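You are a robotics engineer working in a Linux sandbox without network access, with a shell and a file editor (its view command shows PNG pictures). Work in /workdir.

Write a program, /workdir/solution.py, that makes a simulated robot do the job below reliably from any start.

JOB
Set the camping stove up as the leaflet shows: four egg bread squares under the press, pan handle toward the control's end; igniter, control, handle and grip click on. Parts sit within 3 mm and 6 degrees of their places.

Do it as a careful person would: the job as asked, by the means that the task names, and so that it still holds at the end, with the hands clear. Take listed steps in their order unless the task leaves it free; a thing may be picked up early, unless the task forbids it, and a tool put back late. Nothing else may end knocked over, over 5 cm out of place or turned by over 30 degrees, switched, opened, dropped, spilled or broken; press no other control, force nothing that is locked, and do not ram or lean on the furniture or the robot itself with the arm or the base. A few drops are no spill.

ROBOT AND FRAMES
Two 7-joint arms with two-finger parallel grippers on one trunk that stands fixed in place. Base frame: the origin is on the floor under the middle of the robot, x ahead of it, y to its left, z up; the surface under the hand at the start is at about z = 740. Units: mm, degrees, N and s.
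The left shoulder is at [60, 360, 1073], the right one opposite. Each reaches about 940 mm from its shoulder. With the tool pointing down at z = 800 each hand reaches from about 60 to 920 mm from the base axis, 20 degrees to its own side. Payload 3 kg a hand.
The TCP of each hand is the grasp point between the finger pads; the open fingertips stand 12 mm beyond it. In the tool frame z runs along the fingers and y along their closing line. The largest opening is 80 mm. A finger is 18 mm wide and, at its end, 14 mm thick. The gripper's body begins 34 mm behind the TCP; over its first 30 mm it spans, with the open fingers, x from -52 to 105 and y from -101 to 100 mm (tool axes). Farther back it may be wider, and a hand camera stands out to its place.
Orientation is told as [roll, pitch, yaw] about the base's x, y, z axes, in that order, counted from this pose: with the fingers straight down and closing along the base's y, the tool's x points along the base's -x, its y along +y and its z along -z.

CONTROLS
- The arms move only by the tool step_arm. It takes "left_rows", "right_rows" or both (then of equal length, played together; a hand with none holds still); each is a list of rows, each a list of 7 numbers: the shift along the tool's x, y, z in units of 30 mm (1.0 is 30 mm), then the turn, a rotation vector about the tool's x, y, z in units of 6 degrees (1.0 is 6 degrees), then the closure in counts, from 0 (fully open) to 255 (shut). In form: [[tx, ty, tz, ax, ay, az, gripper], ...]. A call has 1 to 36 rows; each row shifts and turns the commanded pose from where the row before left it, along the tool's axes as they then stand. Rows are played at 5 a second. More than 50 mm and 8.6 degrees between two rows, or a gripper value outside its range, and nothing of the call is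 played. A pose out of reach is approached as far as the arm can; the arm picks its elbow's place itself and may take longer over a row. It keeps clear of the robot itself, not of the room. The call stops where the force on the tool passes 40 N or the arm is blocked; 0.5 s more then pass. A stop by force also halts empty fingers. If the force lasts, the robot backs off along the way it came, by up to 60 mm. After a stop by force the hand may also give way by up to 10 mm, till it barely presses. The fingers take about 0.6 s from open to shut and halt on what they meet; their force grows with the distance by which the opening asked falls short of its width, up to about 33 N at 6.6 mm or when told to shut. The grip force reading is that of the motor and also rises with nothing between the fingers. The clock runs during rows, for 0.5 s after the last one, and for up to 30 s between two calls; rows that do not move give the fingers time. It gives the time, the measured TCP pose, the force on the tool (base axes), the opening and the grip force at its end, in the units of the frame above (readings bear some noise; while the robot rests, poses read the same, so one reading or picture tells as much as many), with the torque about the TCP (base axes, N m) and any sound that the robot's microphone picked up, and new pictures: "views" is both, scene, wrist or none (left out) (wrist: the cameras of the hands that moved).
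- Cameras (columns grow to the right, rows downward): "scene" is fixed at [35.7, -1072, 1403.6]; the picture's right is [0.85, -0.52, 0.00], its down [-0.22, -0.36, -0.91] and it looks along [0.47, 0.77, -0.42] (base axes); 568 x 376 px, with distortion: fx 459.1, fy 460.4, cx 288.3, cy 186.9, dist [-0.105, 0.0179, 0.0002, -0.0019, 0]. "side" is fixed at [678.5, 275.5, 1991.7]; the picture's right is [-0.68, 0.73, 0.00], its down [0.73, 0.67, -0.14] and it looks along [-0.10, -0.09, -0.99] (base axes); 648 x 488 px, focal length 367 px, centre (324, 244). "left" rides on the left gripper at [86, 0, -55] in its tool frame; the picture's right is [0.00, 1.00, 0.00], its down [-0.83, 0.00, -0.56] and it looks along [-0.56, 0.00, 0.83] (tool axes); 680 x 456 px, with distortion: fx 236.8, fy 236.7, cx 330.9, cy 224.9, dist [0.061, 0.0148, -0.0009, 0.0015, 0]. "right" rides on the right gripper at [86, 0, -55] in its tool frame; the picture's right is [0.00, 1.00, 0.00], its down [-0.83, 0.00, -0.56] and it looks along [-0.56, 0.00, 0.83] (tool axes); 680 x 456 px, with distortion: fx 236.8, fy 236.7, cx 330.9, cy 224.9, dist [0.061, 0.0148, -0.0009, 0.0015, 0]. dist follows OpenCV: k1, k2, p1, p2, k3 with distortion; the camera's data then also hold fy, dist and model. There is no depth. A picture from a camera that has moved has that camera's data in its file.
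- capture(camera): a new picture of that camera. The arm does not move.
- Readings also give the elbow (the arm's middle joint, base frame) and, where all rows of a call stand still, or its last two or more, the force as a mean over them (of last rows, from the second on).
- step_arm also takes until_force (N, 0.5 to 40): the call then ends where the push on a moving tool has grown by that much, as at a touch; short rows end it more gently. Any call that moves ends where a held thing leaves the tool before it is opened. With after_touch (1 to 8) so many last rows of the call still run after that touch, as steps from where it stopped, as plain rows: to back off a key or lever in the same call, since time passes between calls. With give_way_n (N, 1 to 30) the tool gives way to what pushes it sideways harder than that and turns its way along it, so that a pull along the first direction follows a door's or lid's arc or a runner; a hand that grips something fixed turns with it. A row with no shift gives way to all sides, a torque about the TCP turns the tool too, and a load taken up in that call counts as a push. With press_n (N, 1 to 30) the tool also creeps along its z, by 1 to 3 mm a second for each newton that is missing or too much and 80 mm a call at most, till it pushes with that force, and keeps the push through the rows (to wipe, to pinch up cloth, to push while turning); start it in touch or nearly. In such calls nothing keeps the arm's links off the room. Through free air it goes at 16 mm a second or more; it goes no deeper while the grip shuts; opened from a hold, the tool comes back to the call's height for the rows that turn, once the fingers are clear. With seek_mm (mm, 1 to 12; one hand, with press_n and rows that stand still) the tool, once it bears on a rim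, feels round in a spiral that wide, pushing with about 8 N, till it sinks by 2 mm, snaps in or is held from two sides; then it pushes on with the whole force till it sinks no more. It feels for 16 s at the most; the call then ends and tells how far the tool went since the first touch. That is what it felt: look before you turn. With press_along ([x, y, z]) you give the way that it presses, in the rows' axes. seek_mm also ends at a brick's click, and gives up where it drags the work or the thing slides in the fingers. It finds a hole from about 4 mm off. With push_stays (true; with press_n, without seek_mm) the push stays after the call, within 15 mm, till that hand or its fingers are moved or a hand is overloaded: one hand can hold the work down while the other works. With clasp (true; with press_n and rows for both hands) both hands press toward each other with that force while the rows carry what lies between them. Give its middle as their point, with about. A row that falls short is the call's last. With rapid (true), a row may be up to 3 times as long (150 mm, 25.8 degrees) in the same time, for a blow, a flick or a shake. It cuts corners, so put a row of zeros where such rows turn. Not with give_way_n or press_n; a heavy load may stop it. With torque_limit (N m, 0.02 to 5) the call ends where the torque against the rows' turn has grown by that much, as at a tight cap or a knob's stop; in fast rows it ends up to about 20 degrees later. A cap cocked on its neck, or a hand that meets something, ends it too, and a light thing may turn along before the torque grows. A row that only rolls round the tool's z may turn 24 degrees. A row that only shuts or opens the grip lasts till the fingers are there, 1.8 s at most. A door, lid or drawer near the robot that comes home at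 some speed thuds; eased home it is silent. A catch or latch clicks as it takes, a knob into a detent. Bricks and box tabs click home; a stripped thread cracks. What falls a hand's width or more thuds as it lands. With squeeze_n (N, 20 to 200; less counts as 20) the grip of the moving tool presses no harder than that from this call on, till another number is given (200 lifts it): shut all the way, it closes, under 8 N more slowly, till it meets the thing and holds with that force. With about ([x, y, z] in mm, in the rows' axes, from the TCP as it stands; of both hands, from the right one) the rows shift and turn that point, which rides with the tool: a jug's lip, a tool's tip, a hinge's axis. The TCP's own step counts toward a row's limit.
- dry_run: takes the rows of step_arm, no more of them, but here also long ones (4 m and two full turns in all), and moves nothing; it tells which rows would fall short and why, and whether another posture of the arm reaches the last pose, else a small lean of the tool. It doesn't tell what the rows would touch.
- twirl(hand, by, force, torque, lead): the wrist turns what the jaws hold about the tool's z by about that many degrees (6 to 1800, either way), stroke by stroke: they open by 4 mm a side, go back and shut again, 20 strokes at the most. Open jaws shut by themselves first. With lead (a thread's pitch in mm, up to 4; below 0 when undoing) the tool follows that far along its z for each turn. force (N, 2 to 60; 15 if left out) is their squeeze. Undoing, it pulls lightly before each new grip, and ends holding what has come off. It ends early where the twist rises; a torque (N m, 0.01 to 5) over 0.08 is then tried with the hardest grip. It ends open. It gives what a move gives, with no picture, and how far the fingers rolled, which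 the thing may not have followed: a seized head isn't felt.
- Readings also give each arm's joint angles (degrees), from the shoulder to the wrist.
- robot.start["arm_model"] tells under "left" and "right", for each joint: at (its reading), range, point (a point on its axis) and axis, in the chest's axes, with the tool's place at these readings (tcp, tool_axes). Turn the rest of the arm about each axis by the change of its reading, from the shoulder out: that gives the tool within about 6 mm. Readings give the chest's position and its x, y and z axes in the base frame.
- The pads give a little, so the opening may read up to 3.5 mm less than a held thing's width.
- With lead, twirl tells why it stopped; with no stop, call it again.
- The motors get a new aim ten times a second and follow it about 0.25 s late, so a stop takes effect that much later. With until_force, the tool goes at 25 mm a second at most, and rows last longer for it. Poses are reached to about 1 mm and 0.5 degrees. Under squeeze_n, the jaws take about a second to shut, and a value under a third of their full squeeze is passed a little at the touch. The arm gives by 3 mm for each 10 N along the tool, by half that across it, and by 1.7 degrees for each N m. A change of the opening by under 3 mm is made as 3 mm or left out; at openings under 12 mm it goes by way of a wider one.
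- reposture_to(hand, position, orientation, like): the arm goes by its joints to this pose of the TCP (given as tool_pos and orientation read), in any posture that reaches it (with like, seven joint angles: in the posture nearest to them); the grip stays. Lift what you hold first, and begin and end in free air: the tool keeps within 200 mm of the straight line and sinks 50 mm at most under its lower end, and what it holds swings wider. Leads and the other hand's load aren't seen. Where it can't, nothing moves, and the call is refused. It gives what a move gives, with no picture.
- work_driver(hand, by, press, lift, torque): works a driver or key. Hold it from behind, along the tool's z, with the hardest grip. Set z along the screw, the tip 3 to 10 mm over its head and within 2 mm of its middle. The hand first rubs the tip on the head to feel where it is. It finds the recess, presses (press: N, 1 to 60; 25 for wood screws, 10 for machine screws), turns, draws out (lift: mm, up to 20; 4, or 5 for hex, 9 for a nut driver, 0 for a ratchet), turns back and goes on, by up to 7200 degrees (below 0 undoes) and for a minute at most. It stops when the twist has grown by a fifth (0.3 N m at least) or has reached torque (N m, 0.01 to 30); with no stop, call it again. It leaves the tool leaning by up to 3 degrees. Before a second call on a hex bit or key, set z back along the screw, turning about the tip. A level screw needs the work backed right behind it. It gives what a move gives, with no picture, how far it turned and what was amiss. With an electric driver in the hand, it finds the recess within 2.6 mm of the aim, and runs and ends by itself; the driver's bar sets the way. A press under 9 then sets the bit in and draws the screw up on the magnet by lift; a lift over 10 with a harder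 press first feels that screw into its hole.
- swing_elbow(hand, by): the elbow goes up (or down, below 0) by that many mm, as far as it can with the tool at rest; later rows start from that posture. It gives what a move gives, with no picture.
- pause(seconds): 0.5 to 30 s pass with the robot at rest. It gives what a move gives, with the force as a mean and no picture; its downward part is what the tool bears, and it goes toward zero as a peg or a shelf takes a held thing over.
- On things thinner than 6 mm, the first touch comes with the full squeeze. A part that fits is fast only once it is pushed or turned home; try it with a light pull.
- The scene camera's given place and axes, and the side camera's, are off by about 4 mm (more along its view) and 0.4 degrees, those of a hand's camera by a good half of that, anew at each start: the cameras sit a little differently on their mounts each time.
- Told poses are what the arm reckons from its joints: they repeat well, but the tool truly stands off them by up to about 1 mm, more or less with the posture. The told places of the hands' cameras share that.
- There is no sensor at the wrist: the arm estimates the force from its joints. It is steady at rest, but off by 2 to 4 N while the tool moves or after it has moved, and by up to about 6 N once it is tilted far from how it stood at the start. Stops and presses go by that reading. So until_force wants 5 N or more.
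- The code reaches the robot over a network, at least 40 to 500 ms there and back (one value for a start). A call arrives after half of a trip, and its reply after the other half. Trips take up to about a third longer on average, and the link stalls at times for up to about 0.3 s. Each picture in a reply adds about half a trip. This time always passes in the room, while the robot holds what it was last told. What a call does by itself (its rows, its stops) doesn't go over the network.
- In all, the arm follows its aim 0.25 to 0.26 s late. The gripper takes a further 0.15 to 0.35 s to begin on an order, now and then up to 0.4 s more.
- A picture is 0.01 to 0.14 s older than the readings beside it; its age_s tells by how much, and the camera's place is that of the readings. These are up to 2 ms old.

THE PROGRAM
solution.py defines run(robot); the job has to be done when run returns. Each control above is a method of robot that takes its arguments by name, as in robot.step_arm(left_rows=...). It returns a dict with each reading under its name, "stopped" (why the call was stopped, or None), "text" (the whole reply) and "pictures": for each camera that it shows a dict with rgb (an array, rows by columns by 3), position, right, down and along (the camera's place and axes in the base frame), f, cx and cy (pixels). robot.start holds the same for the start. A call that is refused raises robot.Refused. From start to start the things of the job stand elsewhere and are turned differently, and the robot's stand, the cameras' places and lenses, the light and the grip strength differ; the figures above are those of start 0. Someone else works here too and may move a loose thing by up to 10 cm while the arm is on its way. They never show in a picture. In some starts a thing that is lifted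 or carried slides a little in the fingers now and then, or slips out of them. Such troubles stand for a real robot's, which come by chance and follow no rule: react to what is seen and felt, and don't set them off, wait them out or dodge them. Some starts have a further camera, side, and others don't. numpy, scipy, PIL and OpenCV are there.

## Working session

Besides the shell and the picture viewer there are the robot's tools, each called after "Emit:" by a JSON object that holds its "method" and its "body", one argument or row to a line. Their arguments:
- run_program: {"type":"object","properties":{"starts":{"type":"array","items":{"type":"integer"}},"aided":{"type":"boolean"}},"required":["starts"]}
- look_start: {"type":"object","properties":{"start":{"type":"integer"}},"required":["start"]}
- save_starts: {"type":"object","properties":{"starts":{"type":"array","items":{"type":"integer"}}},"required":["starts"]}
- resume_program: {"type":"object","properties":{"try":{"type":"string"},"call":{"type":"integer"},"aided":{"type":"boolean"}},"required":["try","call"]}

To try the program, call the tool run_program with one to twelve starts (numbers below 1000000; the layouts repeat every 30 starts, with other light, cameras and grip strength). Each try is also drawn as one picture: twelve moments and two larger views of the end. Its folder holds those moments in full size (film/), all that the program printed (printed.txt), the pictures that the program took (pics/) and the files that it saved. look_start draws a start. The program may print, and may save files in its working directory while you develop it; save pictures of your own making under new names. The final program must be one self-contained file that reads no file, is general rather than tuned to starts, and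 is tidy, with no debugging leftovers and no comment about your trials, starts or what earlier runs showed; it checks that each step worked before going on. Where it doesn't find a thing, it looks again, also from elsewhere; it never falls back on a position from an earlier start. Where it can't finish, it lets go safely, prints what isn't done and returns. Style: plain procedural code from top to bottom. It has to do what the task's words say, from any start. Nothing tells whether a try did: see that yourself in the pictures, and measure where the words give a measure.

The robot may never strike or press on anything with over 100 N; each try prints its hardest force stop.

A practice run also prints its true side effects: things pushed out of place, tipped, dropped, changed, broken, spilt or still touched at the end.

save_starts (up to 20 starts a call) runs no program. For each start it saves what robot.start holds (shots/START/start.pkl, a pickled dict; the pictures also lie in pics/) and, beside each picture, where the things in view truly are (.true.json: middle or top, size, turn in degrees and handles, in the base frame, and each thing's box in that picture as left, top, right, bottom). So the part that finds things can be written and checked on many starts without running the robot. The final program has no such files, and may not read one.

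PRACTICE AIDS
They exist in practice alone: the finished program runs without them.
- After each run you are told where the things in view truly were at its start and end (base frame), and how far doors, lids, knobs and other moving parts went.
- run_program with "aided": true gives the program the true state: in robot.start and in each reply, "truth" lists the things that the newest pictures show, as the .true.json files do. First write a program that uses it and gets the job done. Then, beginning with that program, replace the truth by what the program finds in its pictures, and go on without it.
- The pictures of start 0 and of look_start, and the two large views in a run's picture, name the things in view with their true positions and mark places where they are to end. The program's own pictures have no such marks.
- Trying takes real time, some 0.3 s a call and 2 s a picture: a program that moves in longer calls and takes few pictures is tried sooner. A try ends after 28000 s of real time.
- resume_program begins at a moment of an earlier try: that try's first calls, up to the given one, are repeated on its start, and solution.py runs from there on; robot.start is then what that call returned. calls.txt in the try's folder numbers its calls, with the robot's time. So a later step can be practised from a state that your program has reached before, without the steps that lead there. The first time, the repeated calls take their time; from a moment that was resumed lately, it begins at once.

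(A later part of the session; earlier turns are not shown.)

```bash
cd /workdir; cat dev/off.py; ls runs/060_start75 runs/060_start75/pics; cat runs/060_start75/calls.txt; cat src/f_survey.py
```

```text
# offline helpers: exec the src modules, load survey data
import glob,pickle,sys,time,json,warnings
warnings.simplefilter('ignore')
for f in sorted(glob.glob('/workdir/src/[a-z]_*.py')): exec(compile(open(f).read(),f,'exec'))
np.set_printoptions(suppress=True,precision=2,linewidth=170)
W['fallen']={'igniter'}; W['failed']=[]
L=lambda f:pickle.load(open(f,'rb'))
NAMES={'camping stove':'stove','drip bowl':'bowl','burner base':'base','flame ring':'ring','flame cover':'cover','pot stand':'stand','griddle pan':'pan','egg bread square':'bread','bread press':'press','igniter':'igniter','gas control':'control','griddle handle':'handle','press grip':'grip'}
def true_pose(t):
    n=NAMES[t['name']]; off={'stove':(0,7,0),'pan':(16.5,0,0),'handle':(51.5,0,0)}.get(n,(0,0,0)); p=np.array(t['centre'],float)-spin(t['yaw'])@off; p[2]=t['foot_top_z'][0]
    return n,flat(*p,t['yaw'])
def truth_of(s):
    things={}
    for f in glob.glob(f'/workdir/shots/{s}/pics/*.true.json'):
        for t in json.load(open(f))['things']: things[(t['name'],tuple(t['centre']))]=t
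    return [true_pose(t) for t in things.values() if t['name'] in NAMES]
def tool_of(r,h): return pose(r[h+'_tool_pos'],Rotation.from_euler('xyz',r[h+'_orientation'],degrees=True).as_matrix()@DOWN)
def cal_start(s):
    d=L(f'/workdir/shots/{s}/start.pkl'); W['lens']={}
    for h in SIDE: calibrate(h,d['pictures'][h],tool_of(d,h),d[h+'_finger_gap'])
    return d
def old_view(f,h=None):
    p=L(f); h=p.get('hand',h); at=pose(p['position'],np.c_[p['right'],p['down'],p['along']])
    if 'tool' in p: T=pose(*p['tool'])
    else: T=at@inverse(pose(LENS,np.c_[[0,1,0],[-.82646,0,-.563],[-.563,0,.82646]]))
    v=make_view(p,h,T,p.get('gap',80)); v['name']=f.split('/')[-1][:-4]; return v
def overlay(name,T,view,size=300,others=()):
    P=visible_edges(name,T,view,others)[0]
    u=project(view,carry(T,hull(name))); u=np.clip(u,0,[680,456]); lo=u.min(0);hi=u.max(0); c=(lo+hi)/2; k=size/(max(hi-lo)*1.2+10)
    im=cv2.warpAffine((255*(view['rgb'][:,:,::-1]/255)**.7).astype(np.uint8),np.array([[k,0,size/2-k*c[0]],[0,k,size/2-k*c[1]]]),(size,size),flags=cv2.INTER_CUBIC)
    for q in project(view,P): cv2.circle(im,tuple(int(a) for a in (k*(q-c)+size/2)*16),14,(0,0,255) if kind(name)!='grip' else (0,255,0),-1,cv2.LINE_AA,4)
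    return np.ascontiguousarray(im[::-1,::-1])
def sheet(T,out='/workdir/tmp/a.png',cols=5):
    T=list(T)
    while len(T)%cols: T.append(T[0]*0)
    cv2.imwrite(out,np.vstack([np.hstack(T[i:i+cols]) for i in range(0,len(T),cols)]))
def loopfit(name,groups):
    """groups: [(T,views,span)], prints corrected (half size, z) of each edge loop"""
    keys=[(k,e) for k,s in enumerate(SHAPES[name]) for e in s['edges'] if e!='s']; nk=len(keys); x=np.zeros(2*nk+6*len(groups))
    def geo(k,e):
        s=SHAPES[name][k]; return {'t':(s['z1'],0),'b':(s['z0'],s['flare']),'i':(s['z1'],s['wall']),'u':(s['z0'],s['wall'])}[e]
    for reach in (3,2,1.5,1.5,1.5):
        pri=np.r_[np.full(2*nk,1/2**2),np.concatenate([1/np.maximum(np.array(g[2],float),1e-3)**2 for g in groups])]; H=np.diag(pri); b=-pri*x; cnt=np.zeros(nk)
        for gi,(T,views,span) in enumerate(groups):
            o=2*nk+6*gi
            for v in views:
                for n,(k,e) in enumerate(keys):
                    P,Tn=loop(SHAPES[name][k],*geo(k,e),1.5); N=np.cross(Tn,UP); eye=v['at'][:3,3]
                    ok=in_sight(v,carry(T,P))&~hidden(carry(T,P),eye,[(name,T)])
                    if ok.sum()<3: continue
                    P,Tn,N=P[ok],Tn[ok],N[ok]
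                    def f(x): 
                        D=nudges(x[None,o:o+6],pose(T[:3,3])); u,nn=trace(v,(carry(T,P+x[2*n]*N+x[2*n+1]*UP),Tn@T[:3,:3].T),D); return u[0],nn[0]
                    u,nn=f(x); m,fo=nearest_edges(v,u,nn,reach); J=np.zeros((len(x),len(u)))
                    for j in [2*n,2*n+1,*range(o,o+6)]: J[j]=((f(x+1e-3*np.eye(len(x))[j])[0]-u)*nn).sum(1)/1e-3
                    w=fo/(1+(m/(.4*reach))**2); H+=(J*w)@J.T; b+=(J*w)@m; cnt[n]+=w.sum()/len(groups)
        x+=np.linalg.solve(H,b)
    for n,(k,e) in enumerate(keys[:8]):
        z,ins=geo(k,e); print(f'   {name} solid {k} {e}: b={SHAPES[name][k]["b"]-ins+x[2*n]:.2f} z={z+x[2*n+1]:.2f} (d {x[2*n]:+.2f} {x[2*n+1]:+.2f}) n={cnt[n]:.0f}')
def run_view(run,n):
    r,_,st=str(run).partition('_'); d=L(glob.glob(f'/workdir/runs/{int(r):03d}_start{st or "*"}/v{n:03d}.pkl')[0]); d['rgb']=cv2.imdecode(d['jpg'],1)
    W.setdefault('lens',{})[d['hand']]=inverse(d['tool'])@d['at']
    v=make_view(d,d['hand'],d['tool'],d['gap']); v.update(things=d['things'],load=d['load'],truth=d['truth'],n=n); return v
def crop(view,p,half=25,size=300,gamma=.7):
    c=project(view,np.array(p,float)); k=size/(2*half*view['f']/((np.array(p)-view['at'][:3,3])@view['at'][:3,2]))
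    im=cv2.warpAffine((255*(view['rgb'][:,:,::-1]/255)**gamma).astype(np.uint8),np.array([[k,0,size/2-k*c[0]],[0,k,size/2-k*c[1]]]),(size,size),flags=cv2.INTER_CUBIC)
    return np.ascontiguousarray(im[::-1,::-1])
def whole(view,things,scale=.62):
    im=(255*(view['rgb'][:,:,::-1]/255)**.7).astype(np.uint8)
    for n,T in things:
        for q in project(view,visible_edges(n,T,view,[o for o in things if o[0]!=n])[0]): cv2.circle(im,tuple(int(a) for a in q*16),16,(0,0,255),-1,cv2.LINE_AA,4)
    return cv2.resize(np.ascontiguousarray(im[::-1,::-1]),None,fx=scale,fy=scale,interpolation=cv2.INTER_AREA)
def truths(v):
    tr=v['truth']; tr=tr['things'] if isinstance(tr,dict) else tr
    return [true_pose(t) for t in tr if t['name'] in NAMES]
def shapefit(name,make,x0,groups,prior=1.5):
    """groups: [(T,views,span,others)]; make(x)->shape list"""
    nk=len(x0); x=np.r_[x0,np.zeros(6*len(groups))].astype(float); xin=x.copy()
    for reach in (3,2,1.5,1.5,1.5,1.5):
        pri=np.r_[np.full(nk,1/prior**2),np.concatenate([1/np.maximum(np.array(g[2],float),1e-3)**2 for g in groups])]; H=np.diag(pri); b=-pri*(x-xin); res=[]
        for gi,(T,views,span,others) in enumerate(groups):
            o=nk+6*gi
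            for v in views:
                eye=v['at'][:3,3]
                def f(x,ok=None):
                    SHAPES[name]=make(x[:nk]); P,Tn=outline(name,carry(inverse(T),eye)); P=carry(T,P); Tn=Tn@T[:3,:3].T
                    if ok is None: return in_sight(v,P)&~hidden(P,eye,[(name,T),*others])
                    u,nn=trace(v,(P[ok],Tn[ok]),nudges(x[None,o:o+6],pose(T[:3,3]))); return u[0],nn[0]
                ok=f(x)
                if ok.sum()<5: continue
                u,nn=f(x,ok); m,fo=nearest_edges(v,u,nn,reach); J=np.zeros((len(x),len(u)))
                for j in [*range(nk),*range(o,o+6)]: J[j]=((f(x+1e-5*np.eye(len(x))[j],ok)[0]-u)*nn).sum(1)/1e-5
                w=fo/(1+(m/(.4*reach))**2); H+=(J*w)@J.T; b+=(J*w)@m; res.append(np.mean(w))
        x+=np.linalg.solve(H,b)
    SHAPES[name]=make(x[:nk]); print(name,x[:nk],'+-',np.sqrt(np.diag(np.linalg.inv(H)))[:nk],'inl',round(np.mean(res),2)); return x[:nk],x[nk:].reshape(-1,6)
runs/060_start75:
calls.txt
film
film.png
pics
printed.txt
solution.py

runs/060_start75/pics:
000_left.json
000_left.png
000_right.json
000_right.png
000_scene.json
000_scene.png
000_side.json
000_side.png
006_left.json
006_left.png
009_left.json
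009_left.png
011_left.json
011_left.png
014_left.json
014_left.png
022_right.json
022_right.png
024_right.json
024_right.png
027_right.json
027_right.png
1 2.2 s step_arm
2 4.1 s step_arm
3 5.0 s step_arm
4 7.6 s step_arm
5 7.8 s capture
6 10.4 s step_arm
7 10.6 s capture
8 13.7 s step_arm
9 13.9 s capture
10 16.6 s step_arm
11 16.8 s capture
12 19.6 s step_arm
13 22.3 s step_arm
14 23.2 s step_arm
15 25.5 s step_arm
16 27.7 s step_arm
17 27.9 s capture
18 30.7 s step_arm
19 30.9 s capture
20 33.6 s step_arm
21 33.8 s capture
# ---------------------------------------------------------------- keeping track of the things

# Where the hands look from (x, y, z, yaw, pitch): first the whole table, then from other sides.
OUTLOOKS = dict(left=[(560, 330, 1010, 0, 18), (740, 330, 1000, 0, 10), (720, 90, 1000, 0, 12), (540, 90, 1010, 0, 16)],
                right=[(560, -280, 1010, 0, 18), (740, -280, 1000, 0, 10), (620, -400, 1010, 0, 12)])
SECOND_OUTLOOKS = dict(left=[(420, 330, 980, 0, 0), (640, 60, 990, -100, 5), (760, 200, 990, -150, 10)],
                       right=[(420, -120, 980, 0, 0), (620, -120, 990, 100, 5), (780, -200, 970, 30, 5)])

# The leaflet's steps: on what each part is centred, and its place in that thing's frame.
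CELLS = [(x * 37.5, y * 37.5, 3.6) for x in (-1, 1) for y in (-1, 1)]
SEATS = {'igniter': ('stove', (-30, -40, 62)), 'control': ('stove', (88, -55, 59)), 'bowl': ('stove', (-30, 0, 58)),
         'base': ('stove', (-30, 0, 62)), 'ring': ('stove', (-30, 0, 80)), 'cover': ('stove', (-30, 0, 86)),
         'stand': ('stove', (-30, 0, 61)), 'pan': ('stove', (-30, 0, 108.3)), 'handle': ('pan', (100, 0, 23.3)),
         **{f'bread {k + 1}': ('pan', cell) for k, cell in enumerate(CELLS)},
         'press': ('pan', (0, 0, 21.5)), 'grip': ('press', (0, 0, 21))}
PALE = ('igniter', 'base')
WIDE = ('bowl', 'stand', 'pan', 'press')
TWISTS = (0, -18, 18, -36, 36)

# The share of its edges that has to show for a thing to count as seen.
CONVINCING = dict.fromkeys(SHAPES, 0.32) | dict(igniter=0.16, control=0.25, grip=0.25, base=0.25, stove=0.4)


def seat(name):
    """Where a part belongs, by the present place of what carries it."""
    carrier, place = SEATS[name]
    base = W['things'][carrier] if carrier in W['fitted'] else seat(carrier)
    if kind(name) in ('bread', 'press'):
        # Halfway between where the pan is and where it belongs, they sit well by either.
        base = (base + seat('pan')) / 2
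    return base @ flat(*place)


def besides(name):
    return [thing for thing in W['things'].items() if thing[0] != name]


def read_mark(view, T):
    """The control's pose, turned so that its y axis runs along the white mark; None if that doesn't show."""
    across, along = np.arange(-3.5, 3.6, 0.25), np.arange(5, 11.6, 0.5)
    strip = np.stack(np.broadcast_arrays(across, along[:, None], height('control')), -1)
    turned = [T @ flat(0, 0, 0, yaw) for yaw in range(0, 360, 5)]
    lines = [sample(view['soft'], project(view, carry(M, strip[:, 14:15]))).min(2).mean() for M in turned]
    T, ground = turned[np.argmax(lines)], np.median(lines)
    for _ in range(3):
        bright = sample(view['soft'], project(view, carry(T, strip)), cv2.INTER_CUBIC).min(2)
        peak = bright.max(1, keepdims=True)
        if peak.min() < 1.25 * ground or not in_sight(view, carry(T, strip[:, 14])).all():
            return None
        weight = np.maximum(bright - (0.7 * ground + 0.3 * peak), 0)
        slope, shift = np.polyfit(along, weight @ across / weight.sum(1), 1)
        T = T @ flat(0, 0, 0, -np.degrees(np.arctan(slope)))
    return T if abs(shift) < 2.5 and abs(slope) < 0.02 else None


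def pin_contrast(view, T):
    """How plainly the view shows the igniter's thin pin where the pose T has it."""
    eye = view['at'][:3, 3]
    axis = carry(T, np.arange(26, 29.6, 0.5)[:, None] * UP)
    across = unit(np.cross(T[:3, 2], axis[0] - eye))
    shown = in_sight(view, axis) & ~hidden(axis, eye, [('igniter', T)])
    strip = axis[:, None] + np.arange(-3.25, 3.3, 0.25)[:, None] * across
    profile = (np.log(sample(view['soft'], project(view, strip)) + 1) * shown[:, None, None]).mean(0)
    left, middle, right = profile[:-16], profile[8:-8], profile[16:]
    return (np.linalg.norm(middle - (left + right) / 2, axis=1) - np.linalg.norm(left - right, axis=1) / 2).max()


def oriented(name, T, views):
    """The pose T with what the outline doesn't tell: where the control's mark and the igniter's pin point."""
    views = best_views(views, T)
    if name == 'control' and tilt(T) < 45:
        return next((M for M in (read_mark(view, T) for view in views) if M is not None), T)
    if name == 'igniter' and lies(T):
        reverse = T @ pose(24 * UP, turn([180, 0, 0]))
        return reverse if sum(pin_contrast(view, reverse) - pin_contrast(view, T) for view in views) > 0.03 else T
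    return T


def way_up(name, T, views):
    """The pose of a part that rests at T, turned over if it has fallen and the views show its underside."""
    if name not in TELLTALES or name not in W['fallen'] or lies(T):
        return T
    views, (circles, least) = best_views(views, T), TELLTALES[name]
    T = T @ upturned(name) if tilt(T) > 90 else T
    (T, upright), (turned, evidence) = (fit(name, guess, views, (6, 6, 0, 0, 0, 0), others=besides(name))
                                        for guess in (T, T @ upturned(name)))
    for r, z, sign in circles:
        points, tangents = loop(disc(r, 0, 0), z, 0, 1)
        edges = carry(turned, points), tangents @ turned[:3, :3].T
        strength = [edge_strength(view, edges, np.eye(4)[None], 0.5)[0, in_sight(view, edges[0])] for view in views]
        evidence += sign * np.hstack(strength).sum() / max(len(np.hstack(strength)), 1)
    return turned if evidence - upright > least else oriented(name, T, views)


def golden(T, view):
    """Whether the view shows a bread's colours at T; the ribs and walls of the pan can pass for its edges."""
    add_tones(view)
    points = carry(T, np.vstack([loop(SHAPES['bread'][0], z, 4, 4)[0] for z in (height('bread'), 8)]))
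    points = points[in_sight(view, points)]
    tone = np.maximum(view['tones']['yellow'], view['tones']['brass'])
    return len(points) < 10 or sample(tone, project(view, points)[None]).mean() > 0.27


def measure(name, T, views, slack=6.0, others=None, twists=(0,)):
    """The pose of a thing that rests at about T, or turned by one of twists; None if the views don't show it."""
    turns = 0 if not PERIOD[kind(name)] and not lies(T) else min(12, 60 * slack / radius(name))
    others = besides(name) if others is None else others
    T, support = max((fit(name, pose(T[:3, 3], spin(twist) @ T[:3, :3]), views, (slack, slack, 0, 0, 0, turns),
                          others=others) for twist in (twists if turns else (0,))), key=lambda result: result[1])
    if support < CONVINCING[kind(name)]:
        return None
    if kind(name) == 'bread' and not golden(T, views[0]):
        return None
    return oriented(name, T, views)


def update(name, T):
    """Notes a thing's new pose; the parts that it carries go with it."""
    change = T @ inverse(W['things'][name])
    for part in W['fitted']:
        if part in SEATS and SEATS[part][0] == name:
            update(part, change @ W['things'][part])
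    W['things'][name] = T


def look_round(outlooks):
    views = []
    for hand, places in outlooks.items():
        get_ready(hand, 80)
        for x, y, z, yaw, pitch in places:
            travel(hand, pose((x, y, z), attitude(yaw, pitch)))
            views.append(look(hand))
            add_tones(views[-1])
    return views


def floors(part):
    """The levels on which a loose part may lie, each with the map cells that it covers."""
    near = (MAP[..., 0] > 300) & (MAP[..., 1] > W['things'].get('stove', np.eye(4))[1, 3] - 470)
    yield TABLE, open_table(W['walls'], besides('handle') if 'handle' in W['fitted'] else W['things'].items()) & near
    if W['fitted'] and part == next(name for name in SEATS if name not in W['fitted']):
        yield seat(part)[2, 3], np.linalg.norm(MAP[..., :2] - seat(part)[:2, 3], axis=-1) < 12
    vacant = open_table(0 * W['walls'], [thing for thing in W['things'].items() if kind(thing[0]) == part])
    for name, level in (('pan', 3.6), ('press', 5.3), ('stove', 57.8)):
        if name in W['fitted'] and not (name == 'stove' and part in PALE):
            yield W['things'][name][2, 3] + level, vacant & (relief(name, W['things'][name]) > 0)


def find_parts(views, sure=True):
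    """Finds the stove and all loose parts in the views, and returns the names of those that it misses."""
    things = W['things']
    for part in SHAPES:
        names = [name for name in ('stove', *SEATS) if kind(name) == part and name not in things]
        for floor, allowed in floors(part) if names else ():
            for T in locate(part, views, allowed, list(things.items()), len(names), floor, sure) if names else ():
                things[names.pop(0)] = way_up(part, oriented(part, T, views), views)
    return [name for name in ('stove', *SEATS) if name not in things]


def search_plate(name, views):
    """Seeks a grey part on the stove's grey plate, by its edges alone."""
    stove, others = W['things']['stove'], besides(name)
    attitudes = [np.eye(4)] + [flat(0, 0, 0, yaw) @ LYING[name] for yaw in (0, 45, 90, 135) if name in LYING]
    best, best_support = None, 0.19
    for x, y, A in itertools.product(np.linspace(-93, 93, 8), np.linspace(-60, 60, 6), attitudes):
        guess = stove @ flat(x, y, 62.3 if np.hypot(x + 30, y) < 49 else 57.8) @ A
        span = (14, 14, 0, 0, 0, 0.3 * tilt(A))
        T, support = fit(name, guess, best_views(views, guess, 7), span, others=others, tries=300)
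        body = carry(T, hull(name))
        clashes = (inside(thing, carry(inverse(at), body), -1).any() for thing, at in others)
        if support > best_support and not any(clashes):
            best, best_support = T, support
    if best is not None:
        W['things'][name] = way_up(name, oriented(name, best, views), views)


def search_aslant(name, views):
    """Seeks a wide part that has fallen at any height and slant, since it may lean on something."""
    others, level = besides(name), W['things'].get(name)
    best, best_support = None, 0.4
    if level is not None:
        best_support = max(fit(name, level, best_views(views, level), (2, 2, 0, 0, 0, 0), others=others)[1] + 0.12, 0.4)
    allowed = open_table(W['walls'], [thing for thing in others if thing[0] not in W['fitted']]) & (MAP[..., 0] > 300)
    for floor in TABLE + vec(25, 65, 110):
        for (_, T), way in itertools.product(candidates(name, views, allowed, floor, 2), range(0, 360, 60)):
            near, guess = best_views(views, T), pose(T[:3, 3], turn(15 * spin(way)[0]) @ T[:3, :3])
            guess, _ = fit(name, guess, near, (25, 25, 22, 16, 16, 12), others=others, tries=3000)
            guess, support = fit(name, guess, near, (8, 8, 8, 5, 5, 5), others=others)
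            if support > best_support and TABLE - 4 < carry(guess, hull(name))[:, 2].min() < guess[2, 3] - 4:
                best, best_support = guess, support
    if best is not None and leans(best):
        W['things'][name] = best


def follow_top(views):
    """Notes where the part fitted last sits now, if a bump has plainly shifted it."""
    name = W['fitted'][-1]
    T = W['things'][name]
    seen = measure(name, T, best_views(views, T), 10, twists=TWISTS) if name in WIDE else None
    if seen is not None and (apart(seen, T) > 4 or abs(wrap(heading(seen[:3, 0]) - heading(T[:3, 0]), 90)) > 6):
        update(name, seen)


def follow_stove(views):
    """Measures the stove with the parts that it bears, and seeks it nearby if it has been moved."""
    T = W['things']['stove']
    nearby = np.linalg.norm(MAP[..., :2] - T[:2, 3], axis=-1) < 150
    shifts = sorted(itertools.product(range(-100, 101, 25), range(-100, 101, 25), [0]), key=np.linalg.norm)
    for guess in [T] + locate('stove', views, nearby, []) + [moved(T, shift) for shift in shifts]:
        borne = [(name, guess @ inverse(T) @ at) for name, at in besides('stove')]
        seen, support = fit('stove', guess, best_views(views, guess), (13, 13, 0, 0, 0, 10), others=borne)
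        if support > 0.5:
            return update('stove', seen)
    raise RuntimeError('the stove is no longer where it was')


def survey():
    """Looks over the table and maps it anew, with a second round of looks if a part doesn't show plainly."""
    views = look_round(OUTLOOKS)
    if 'walls' not in W:
        W['room'] = W['walls'] = map_walls(views)
    W['things'] = {name: T for name, T in W['things'].items() if name in W['fitted']}
    if 'stove' in W['fitted']:
        follow_stove(views)
        follow_top(views)
    if find_parts(views):
        W['room'] = np.maximum(W['walls'], map_clutter(views, W['walls'], W['things'].items()))
        views += look_round(SECOND_OUTLOOKS)
        for name in find_parts(views):
            if name in PALE and 'stove' in W['things']:
                search_plate(name, views)
        find_parts(views, sure=False)
    for name in WIDE:
        if name in W['fallen'] and name not in W['fitted']:
            search_aslant(name, views)
    W['room'] = np.maximum(W['walls'], map_clutter(views, W['walls'], W['things'].items()))
    if 'stove' in W['things'] and not W['fitted']:
        W['fitted'].append('stove')


def begin(robot):
    start = robot.start
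    W.clear()
    W.update(robot=robot, last=start, lens={}, closure=dict.fromkeys(SIDE, 0), clicked=False, load=None, unsure=True,
             things={}, fitted=[], fallen={'igniter'}, trying=[], failed=[],
             room=np.full(MAP.shape[:2], TABLE, np.float32))
    W['shoulder'] = {hand: np.add(start['chest position'], start['arm_model'][hand]['point'][0]) for hand in SIDE}
    for hand in SIDE:
        calibrate(hand, start['pictures'][hand], tool(hand), opening(hand))
```

```bash
cd /workdir; cat src/a_shapes.py src/b_look.py
```

```text
"""Sets up the camping stove as its leaflet shows.

The hand cameras find the parts by colour and measure them by their edges. Each grip
and each path is checked against a height map of the table before the arm moves, and
each part is measured again once it is in its place. Units: mm, degrees, N.
"""
import contextlib
import itertools

import cv2
import numpy as np
from numpy.linalg import inv as inverse
from scipy.spatial import KDTree
from scipy.spatial.transform import Rotation

SIDE = {'left': 1, 'right': -1}
DOWN = np.diag([-1.0, 1.0, -1.0])
UP = np.array([0.0, 0.0, 1.0])
LENS = np.array([86.0, 0.0, -55.0])
TABLE = 740.0

# All that the program has learnt about the robot and the room.
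W = {}


# ---------------------------------------------------------------- poses

def vec(*values):
    return np.array(values, float)


def unit(v):
    return v / (np.linalg.norm(v, axis=-1, keepdims=True) + 1e-9)


def turn(rotvec):
    return Rotation.from_rotvec(np.radians(np.asarray(rotvec, float))).as_matrix()


def spin(angle):
    return turn([0, 0, angle])


def wrap(angle, period=360.0):
    return (angle + period / 2) % period - period / 2


def pose(p=(0, 0, 0), R=np.eye(3)):
    T = np.eye(4)
    T[:3, :3], T[:3, 3] = R, p
    return T


def flat(x, y, z, yaw=0.0):
    return pose((x, y, z), spin(yaw))


def moved(T, shift):
    return pose(T[:3, 3] + shift, T[:3, :3])


def carry(T, points):
    return points @ T[:3, :3].T + T[:3, 3]


def heading(v):
    return np.degrees(np.arctan2(v[1], v[0]))


def tilt(T):
    return np.degrees(np.arccos(np.clip(T[2, 2], -1, 1)))


def apart(A, B):
    return np.linalg.norm(A[:2, 3] - B[:2, 3])


def attitude(yaw=0.0, pitch=0.0, roll=0.0):
    """Tool axes. The camera looks toward yaw, and a positive pitch lifts it."""
    return spin(yaw) @ turn([roll, pitch, 0]) @ DOWN


# ---------------------------------------------------------------- shapes of the parts

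def block(a, b, r, z0, z1, x=0.0, y=0.0, yaw=0.0, wall=np.inf, flare=0.0, bead=0.0, tone=None, edges='t'):
    """A prism with half sizes a and b and corner radius r, narrower by flare at its foot.

    edges names the outlines that show well: top, bottom, inner top, inner underside and sides.
    bead is the radius to which the top edges are rounded; they then show only against what lies behind.
    """
    return dict(a=a, b=b, r=r, z0=z0, z1=z1, at=flat(x, y, 0, yaw), wall=wall, flare=flare, bead=bead,
                tone=tone, edges=edges)


def disc(r, z0, z1, **more):
    return block(r, r, r, z0, z1, **more)


def radial(r0, r1, width, z0, z1, yaw, **more):
    x, y, _ = spin(yaw) @ vec((r0 + r1) / 2, 0, 0)
    return block((r1 - r0) / 2, width / 2, 0.5, z0, z1, x, y, yaw, **more)


DIAGONALS = (45, 135, 225, 315)
SHAPES = {
    'stove': [block(117.9, 87.6, 1, 54, 57.5, tone='grey'), block(120, 90, 5, 0, 54, edges=''),
              disc(49.1, 57.5, 62, x=-30), disc(7.9, 62, 74.3, x=-30, tone='brass', edges='ts'),
              disc(3.3, 58, 69.5, x=88, y=-55, edges='ts'), disc(3, 62, 74, x=-30, y=-40, edges=''),
              block(5, 8, 1, 20, 34, x=60, y=97, edges='')],
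    'pan': [block(79.3, 79.3, 16, 0, 27, wall=2.3, flare=4, bead=0.9, edges=''),
            block(80.15, 80.15, 16, 25, 25.7, wall=3, bead=0.1),
            block(75, 75, 10, 0, 3.6, tone='dark', edges=''),
            block(16.5, 11, 0.5, 19.5, 23, x=96.5, tone='grey'), disc(3.3, 23, 33, x=100, edges='')],
    'bowl': [disc(80, 0, 15, wall=3, flare=2.4), disc(77, 0, 2.8, wall=24.6, tone='grey', edges='i')],
    'press': [block(66, 66, 10, 0, 5.3, tone='grey'), disc(11.3, 5.3, 21, edges='ts'), disc(3.3, 21, 34, edges='')],
    'stand': [disc(73.6, 0, 5.4, wall=6.8, tone='dark', edges='tbiu')]
    + [radial(35, 73, 4.7, 36, 47, a, tone='dark', edges='tb') for a in DIAGONALS]
    + [radial(65, 73, 4.7, 6, 36, a, edges='') for a in DIAGONALS],
    'bread': [block(24.1, 24.1, 6, 0, 17.4, tone='yellow')],
    'grip': [disc(17, 20.5, 24, tone='red'), disc(15.1, 24, 26, flare=-1.9), disc(11.7, 0, 20.5, edges='bs')],
    'ring': [disc(28, 0, 11.2, wall=10.7, tone='brass', edges='tis')],
    'base': [disc(27, 0, 18.2, wall=18.7, tone='grey', edges='ts'), disc(16.4, 18.2, 23.2, wall=8.2, edges='ti')],
    'cover': [disc(27.9, 5.3, 14, bead=1.6, tone='dark', edges='tbs'), disc(16, 0, 5.3, edges='')],
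    'control': [disc(17, 0, 17.8, tone='dark', edges='tbs'), disc(15, 17.8, 20, flare=-2)],
    'handle': [disc(12, 0, 15.2, tone='grey'), block(51.5, 11, 3, 1, 13.8, x=63.5, tone='brown')],
    'igniter': [disc(7, 0, 22, wall=3.8, tone='grey', edges='tbus'), disc(5.05, 22, 24.1, flare=-1.95),
                disc(0.95, 24.1, 30, edges='s')],
}

# After how many degrees a part looks the same again; 0 for a round one.
PERIOD = dict(stove=360, pan=360, bowl=0, press=90, stand=90, bread=90, grip=0, ring=0, cover=0,
              base=0, control=0, handle=360, igniter=0)

# How the parts rest that can lie on their side.
LYING = dict(igniter=pose((-12, 0, 7), turn([0, 90, 0])), grip=pose((-16, 0, 11.4), turn([0, 76, 0])),
             control=pose((-10, 0, 17), turn([0, 90, 0])), handle=pose((0, 7.5, 11.6), turn([90, 0, 0])))

# For the parts that a fall can turn over: circles (radius, height) at which an edge speaks for that (1)
# or against it (-1), and the least evidence that counts.
TELLTALES = dict(control=([(3.2, 0, 1)], 0.28), base=([], 0.05), ring=([(17.3, 2, 1), (17.3, -1, -1)], 0),
                 cover=([(16, 0, 1)], 0.1), handle=([(3.6, 0, 1)], 0.2), grip=([(3.4, 0, 1)], 0.2))


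def kind(name):
    return name.split()[0]


def beyond(s, q):
    """How far points in a prism's own axes lie outside its top outline."""
    dx, dy = np.abs(q[..., 0]) - s['a'] + s['r'], np.abs(q[..., 1]) - s['b'] + s['r']
    return np.hypot(np.maximum(dx, 0), np.maximum(dy, 0)) + np.minimum(np.maximum(dx, dy), 0) - s['r']


def inside(name, points, skin=0.0):
    """Which points in the part's frame lie within skin of its material."""
    hit = np.zeros(points.shape[:-1], bool)
    for s in SHAPES[kind(name)]:
        q = carry(inverse(s['at']), points)
        d = beyond(s, q) + s['flare'] * (s['z1'] - q[..., 2]) / (s['z1'] - s['z0'])
        top = s['z1'] - s['bead'] + skin
        hit |= (d < skin) & (d > -s['wall'] - skin) & (q[..., 2] > s['z0'] - skin) & (q[..., 2] < top)
    return hit


def loop(s, z, inset, step):
    """Points and tangents round a prism, inset from its top outline."""
    r = max(s['r'] - inset, 0.1)
    a, b = s['a'] - s['r'], s['b'] - s['r']
    points, tangents = [], []
    for k, (u, v) in enumerate([(a, b), (b, a)] * 2):
        length = 2 * v + np.pi * r / 2
        n = max(round(length / step), 1)
        t = (np.arange(n) + 0.5) * length / n
        angle = np.maximum(t - 2 * v, 0) / r
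        R = s['at'][:3, :3] @ spin(90 * k)
        points.append(np.c_[u + r * np.cos(angle), np.minimum(t - v, v) + r * np.sin(angle), 0 * t + z] @ R.T)
        tangents.append(np.c_[-np.sin(angle), np.cos(angle), 0 * t] @ R.T)
    return np.vstack(points) + s['at'][:3, 3], np.vstack(tangents)


def radius(name):
    return max(np.linalg.norm(s['at'][:2, 3]) + np.hypot(s['a'] - s['r'], s['b'] - s['r']) + s['r']
               for s in SHAPES[kind(name)])


def height(name):
    return max(s['z1'] for s in SHAPES[kind(name)])


def upturned(name):
    """How a part rests upside down."""
    return pose(height(name) * UP, turn([180, 0, 0]))


def lies(T):
    return 45 < tilt(T) < 135


def leans(T):
    return 4 < tilt(T) < 45


def outline(name, eye, on_side):
    """Points and tangents on the part's edges, in its frame, as seen from eye."""
    step = 1.5 + radius(name) / 22
    lines = []
    for s in SHAPES[kind(name)]:
        edges = s['edges']
        if eye[2] < -0.5 * np.linalg.norm(eye):
            edges += 'bu' if np.isfinite(s['wall']) else 'b'
        if on_side and name == 'handle':
            edges += 'bs' if s['r'] == s['a'] else 'b'
        for edge, z, inset, bead in (('t', s['z1'], 0, s['bead']), ('b', s['z0'], s['flare'], 0),
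                                     ('i', s['z1'], s['wall'], -s['bead']), ('u', s['z0'], s['wall'], 0)):
            if edge in edges:
                points, tangents = loop(s, z - abs(bead), inset + bead, step)
                across = unit(np.cross(tangents, eye - points))
                sharp = np.sign(bead) * across[:, 2] > -0.2
                lines.append(((points + bead * across)[sharp], tangents[sharp]))
        towards = eye - s['at'][:3, 3]
        if 's' in edges and np.hypot(*towards[:2]) > 1.5 * s['r']:
            z = np.arange(s['z0'] + 1.5, s['z1'] - 1, min(step, 2.5))
            for side in (-1, 1):
                angle = heading(towards) + side * np.degrees(np.arccos(s['r'] / np.hypot(*towards[:2])))
                slant = UP + spin(angle) @ vec(s['flare'] / (s['z1'] - s['z0']), 0, 0)
                top = s['at'][:3, 3] + spin(angle) @ vec(s['r'], 0, s['z1'])
                lines.append((top + (z - s['z1'])[:, None] * slant, np.tile(slant, (len(z), 1))))
    return np.vstack([p for p, _ in lines]), np.vstack([t for _, t in lines])


def hull(name, step=4.0):
    """Points all over the part's outside, in its frame."""
    points = []
    for s in SHAPES[kind(name)]:
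        for f in np.linspace(0, 1, int((s['z1'] - s['z0']) / step) + 2):
            points.append(loop(s, s['z1'] + f * (s['z0'] - s['z1']), f * s['flare'], step)[0])
    return np.vstack(points)


# ---------------------------------------------------------------- pictures

# Edges of a finger as the hand camera sees them: tool x, y outward from the pad's face, z.
FINGER_EDGES = np.array([
    [(8.97, 14.17, 9.17), (8.28, -0.23, 9.25)], [(9.06, 9.16, 8.58), (8.87, 9.4, -6.26)],
    [(8.8, 7.68, -6.75), (-8.41, 7.86, -6.34)], [(-8.41, 7.86, -6.34), (-8.75, 0.5, -5.66)],
    [(8.97, 14.17, 9.17), (8.77, 14.42, -6.59)], [(8.78, 16.07, -6.8), (10.45, 25.13, -22.98)],
    [(10.45, 25.13, -22.98), (10.18, 25.36, -29.11)], [(-8.41, 7.86, -6.34), (-10.35, 16.22, -20.71)],
    [(10.07, 11.74, -23.18), (10.61, 11.29, -31.45)], [(10.22, 16.51, -23.2), (10.07, 11.74, -23.18)]])
FINGER_SHIFT = vec(0.3, 0.0, 0.0)

# The boxes that hold a finger: x, y outward from the pad's face, z.
FINGER_BOXES = [((-9, 9), (0, 14.4), (-7, 12)), ((-10.5, 10.5), (7, 20), (-15, -7)),
                ((-10.5, 10.5), (11, 26), (-34, -15))]


def project(view, points):
    """Pixels of points; those behind the lens or far to its side land outside the picture."""
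    q = (points - view['at'][:3, 3]) @ view['at'][:3, :3]
    depth = np.maximum(q[..., 2], 1e-3)
    x, y = np.clip(q[..., 0] / depth, -3, 3), np.clip(q[..., 1] / depth, -3, 3)
    k1, k2, p1, p2 = view['dist'][:4]
    r2 = x * x + y * y
    k = 1 + r2 * (k1 + k2 * r2)
    return np.stack([view['f'] * (x * k + 2 * p1 * x * y + p2 * (r2 + 2 * x * x)) + view['cx'],
                     view['fy'] * (y * k + p1 * (r2 + 2 * y * y) + 2 * p2 * x * y) + view['cy']], -1)


def sample(image, pixels, smooth=cv2.INTER_LINEAR):
    shape = pixels.shape[:-1]
    grid = np.ascontiguousarray(pixels, np.float32).reshape(-1, shape[-1], 2)
    return cv2.remap(image, grid, None, smooth).reshape(shape + image.shape[2:])


def finger_corners(gap, side):
    return [np.array([(x, side * (gap / 2 + y), z) for x, y, z in itertools.product(*box)])
            for box in FINGER_BOXES]


def make_view(picture, hand, at_tool, gap):
    """A hand camera's picture with its true place and a mask of what the fingers leave free."""
    view = {key: picture[key] for key in ('f', 'fy', 'cx', 'cy', 'dist')}
    view.update(at=at_tool @ W['lens'][hand], tool=at_tool, hand=hand, rgb=picture['rgb'], slopes={})
    view['soft'] = cv2.GaussianBlur(picture['rgb'].astype(np.float32), (0, 0), 0.6) + 25
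    view['frame'] = np.zeros(picture['rgb'].shape[:2], np.float32)
    view['frame'][4:-20, 4:-4] = 1
    view['free'] = view['frame'].copy()
    for side in (-1, 1):
        for corners in finger_corners(gap, side):
            rim = cv2.convexHull(project(view, carry(at_tool, corners)).round().astype(np.int32))
            cv2.fillConvexPoly(view['free'], rim, 0)
    view['free'] = cv2.erode(view['free'], np.ones((7, 7)))
    return view


def slopes(view, blur):
    """The products of the colour gradients, from which an edge of any direction can be read."""
    if blur not in view['slopes']:
        soft = np.log(cv2.GaussianBlur(view['soft'], (0, 0), blur))
        gx, gy = (cv2.Sobel(soft, -1, *order) * (blur + 0.5) / 8 for order in ((1, 0), (0, 1)))
        view['slopes'][blur] = np.dstack([(gx * gx).sum(2), (gx * gy).sum(2), (gy * gy).sum(2)])
    return view['slopes'][blur]


def hidden(points, eye, things):
    """Which points the things, given as (name, pose), hide from eye."""
    hit = np.zeros(len(points), bool)
    for name, T in things:
        starts, rays = carry(inverse(T), points), unit((eye - points) @ T[:3, :3])
        layers = np.unique([(s['z0'] + 0.4, s['z1'] - 0.4) for s in SHAPES[kind(name)]])
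        lengths = np.c_[np.tile(np.geomspace(1.2, 110, 26), (len(points), 1)),
                        np.clip((layers - starts[:, 2:]) / (rays[:, 2:] + 1e-9), 1.2, 200)]
        local = starts[:, None] + lengths[..., None] * rays[:, None]
        near = (np.abs(local[..., :2]).max(-1) < radius(name)) & (local[..., 2] < height(name))
        solid = np.zeros(near.shape, bool)
        solid[near] = inside(name, local[near], -0.25)
        hit |= solid.any(1)
    return hit


def in_sight(view, points):
    pixels = project(view, points)[None]
    ahead_of_fingers = carry(inverse(view['tool']), points)[:, 0] > 11
    return np.where(ahead_of_fingers, sample(view['frame'], pixels)[0], sample(view['free'], pixels)[0]) > 0.9


def visible_edges(name, T, view, others=()):
    eye = view['at'][:3, 3]
    points, tangents = outline(name, carry(inverse(T), eye), lies(T))
    points, tangents = carry(T, points), tangents @ T[:3, :3].T
    shown = in_sight(view, points)
    shown[shown] = ~hidden(points[shown], eye, [(name, T), *others])
    return points[shown], tangents[shown]


# ---------------------------------------------------------------- fitting a shape to edges

def nudges(steps, pivot):
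    """Rigid motions from rows of shifts and turns in the pivot's axes."""
    D = np.tile(np.eye(4), (len(steps), 1, 1))
    D[:, :3, :3], D[:, :3, 3] = turn(steps[:, 3:]), steps[:, :3]
    return pivot @ D @ inverse(pivot)


def trace(view, edges, D):
    """Pixels and unit normals of the edge points under each of the motions D."""
    points, tangents = edges
    R = D[:, :3, :3].transpose(0, 2, 1)
    placed = points @ R + D[:, None, :3, 3]
    pixels = project(view, placed)
    along = project(view, placed + 0.3 * tangents @ R) - pixels
    along /= np.linalg.norm(along, axis=-1, keepdims=True) + 1e-9
    return pixels, along[..., ::-1] * [-1, 1]


def edge_strength(view, edges, D, blur):
    """For each motion and point, from 0 to 1, how well the picture has an edge of that direction."""
    pixels, n = trace(view, edges, D)
    xx, xy, yy = np.moveaxis(sample(slopes(view, blur), pixels), -1, 0)
    across = np.maximum(xx * n[..., 0] ** 2 + 2 * xy * n[..., 0] * n[..., 1] + yy * n[..., 1] ** 2, 0)
    across, along = np.sqrt(across), np.sqrt(np.maximum(xx + yy - across, 0))
    return np.maximum(across - 2 * along, 0) / (across + 0.06)


def nearest_edges(view, pixels, normals, reach):
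    """How far along its normal the strongest edge near each pixel lies, and whether there is one."""
    steps = np.arange(-reach - 1, reach + 1.01, 0.5)
    profile = sample(view['soft'], pixels[:, None] + steps[:, None] * normals[:, None], cv2.INTER_CUBIC)
    slope = np.linalg.norm(profile[:, 2:] - profile[:, :-2], axis=2)
    best = 1 + np.argmax(slope[:, 1:-1], 1)
    a, b, c = (slope[np.arange(len(best)), best + k] for k in (-1, 0, 1))
    fraction = np.clip(0.5 * (a - c) / np.minimum(a - 2 * b + c, -1e-6), -1, 1)
    return steps[best + 1] + 0.5 * fraction, (b >= a) & (b >= c) & (b > 0.03 * profile.mean((1, 2)))


def search_edges(pairs, pivot, span, tries):
    """The motion within span that lays the edges best on the pictures, found from coarse to fine."""
    rng = np.random.default_rng(0)
    pairs = [(view, (p[::len(p) // 50 + 1], t[::len(p) // 50 + 1])) for view, (p, t) in pairs]
    scales = [view['f'] / np.linalg.norm(p.mean(0) - view['at'][:3, 3]) for view, (p, _) in pairs]
    lever = np.radians(max(np.linalg.norm(p - pivot[:3, 3], axis=1).max() for _, (p, _) in pairs))
    extent = span * np.repeat([1, lever], 3)
    pitch = max((np.prod(np.maximum(2 * extent, 1)[span > 0]) / tries) ** (1 / np.count_nonzero(span)), 0.5)
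    steps = rng.uniform(-1, 1, (tries, 6)) * span
    steps[0] = 0
    for _ in range(4):
        score = 0
        for (view, edges), scale in zip(pairs, scales):
            blur = float(np.clip(2 ** np.round(np.log2(0.5 * pitch * scale)), 1, 4))
            score = score + edge_strength(view, edges, nudges(steps, pivot), blur).sum(1)
        leaders = steps[np.argsort(-score)[:12]]
        spread = np.minimum(span / 2, 0.6 * pitch / np.repeat([1, lever], 3))
        steps = np.vstack([leaders, np.repeat(leaders, 20, 0) + rng.normal(size=(240, 6)) * spread])
        steps = np.clip(steps, -span, span)
        pitch *= 0.55
    return leaders[0]


def polish_edges(pairs, pivot, span, step):
    """Least squares from step on, to a fraction of a pixel. A step of span weighs as much as one pixel's miss."""
    free = np.flatnonzero(span)
    step = step.copy()
    for reach in (2.5, 2, 1.5, 1.5, 1.5):
        D = nudges(np.vstack([step, step + 1e-3 * np.eye(6)[free]]), pivot)
        H, g = np.diag(1 / span[free] ** 2), -step[free] / span[free] ** 2
        for view, edges in pairs:
            pixels, normals = trace(view, edges, D)
            miss, found = nearest_edges(view, pixels[0], normals[0], reach)
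            J = ((pixels[1:] - pixels[0]) * normals[0]).sum(-1) / 1e-3
            weight = found / (1 + (miss / (0.4 * reach)) ** 2)
            H, g = H + (J * weight) @ J.T, g + (J * weight) @ miss
        step[free] += np.linalg.solve(H, g)
    return step


def fit(name, T, views, span, pivot=None, others=(), tries=500):
    """The pose near T that fits the views best, and the share of its edges that they confirm.

    span limits the shifts and turns along the axes of pivot, by default the room's at the part.
    """
    pivot = pose(T[:3, 3]) if pivot is None else pivot
    span = np.array(span, float)
    D = np.eye(4)[None]
    for coarse in (True, False):
        edges = [visible_edges(name, D[0] @ T, view, others) for view in views]
        pairs = [(view, (carry(inverse(D[0]), points), tangents @ D[0, :3, :3]))
                 for view, (points, tangents) in zip(views, edges) if len(points) >= 12]
        if not pairs:
            return T, 0.0
        step = search_edges(pairs, pivot, span, tries) if coarse else polish_edges(pairs, pivot, span / 4, step)
        D = nudges(step[None], pivot)
    return D[0] @ T, float(np.concatenate([edge_strength(view, edges, D, 1.0)[0] for view, edges in pairs]).mean())


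def calibrate(hand, picture, at_tool, gap):
    """Finds how the hand camera really sits on its mount, from where it sees the fingers."""
    W['lens'][hand] = inverse(at_tool) @ pose(picture['position'],
                                              np.c_[picture['right'], picture['down'], picture['along']])
    view = make_view(picture, hand, at_tool, gap)
    ends = np.vstack([(FINGER_EDGES + FINGER_SHIFT + [0, gap / 2, 0]) * [1, side, 1] for side in (-1, 1)])
    along = ends[:, 1] - ends[:, 0]
    points = ends[:, :1] + np.linspace(0.15, 0.85, 8)[:, None] * along[:, None]
    tangents = np.repeat(along / np.linalg.norm(along, axis=1, keepdims=True), 8, 0)
    pairs = [(view, (carry(at_tool, points.reshape(-1, 3)), tangents @ at_tool[:3, :3].T))]
    step = search_edges(pairs, view['at'], vec(6, 6, 12, 0, 0, 0), 8000)
    step = polish_edges(pairs, view['at'], vec(6, 6, 12, 0.4, 0.4, 0.4), step)
    W['lens'][hand] = W['lens'][hand] @ inverse(nudges(step[None], np.eye(4))[0])
```

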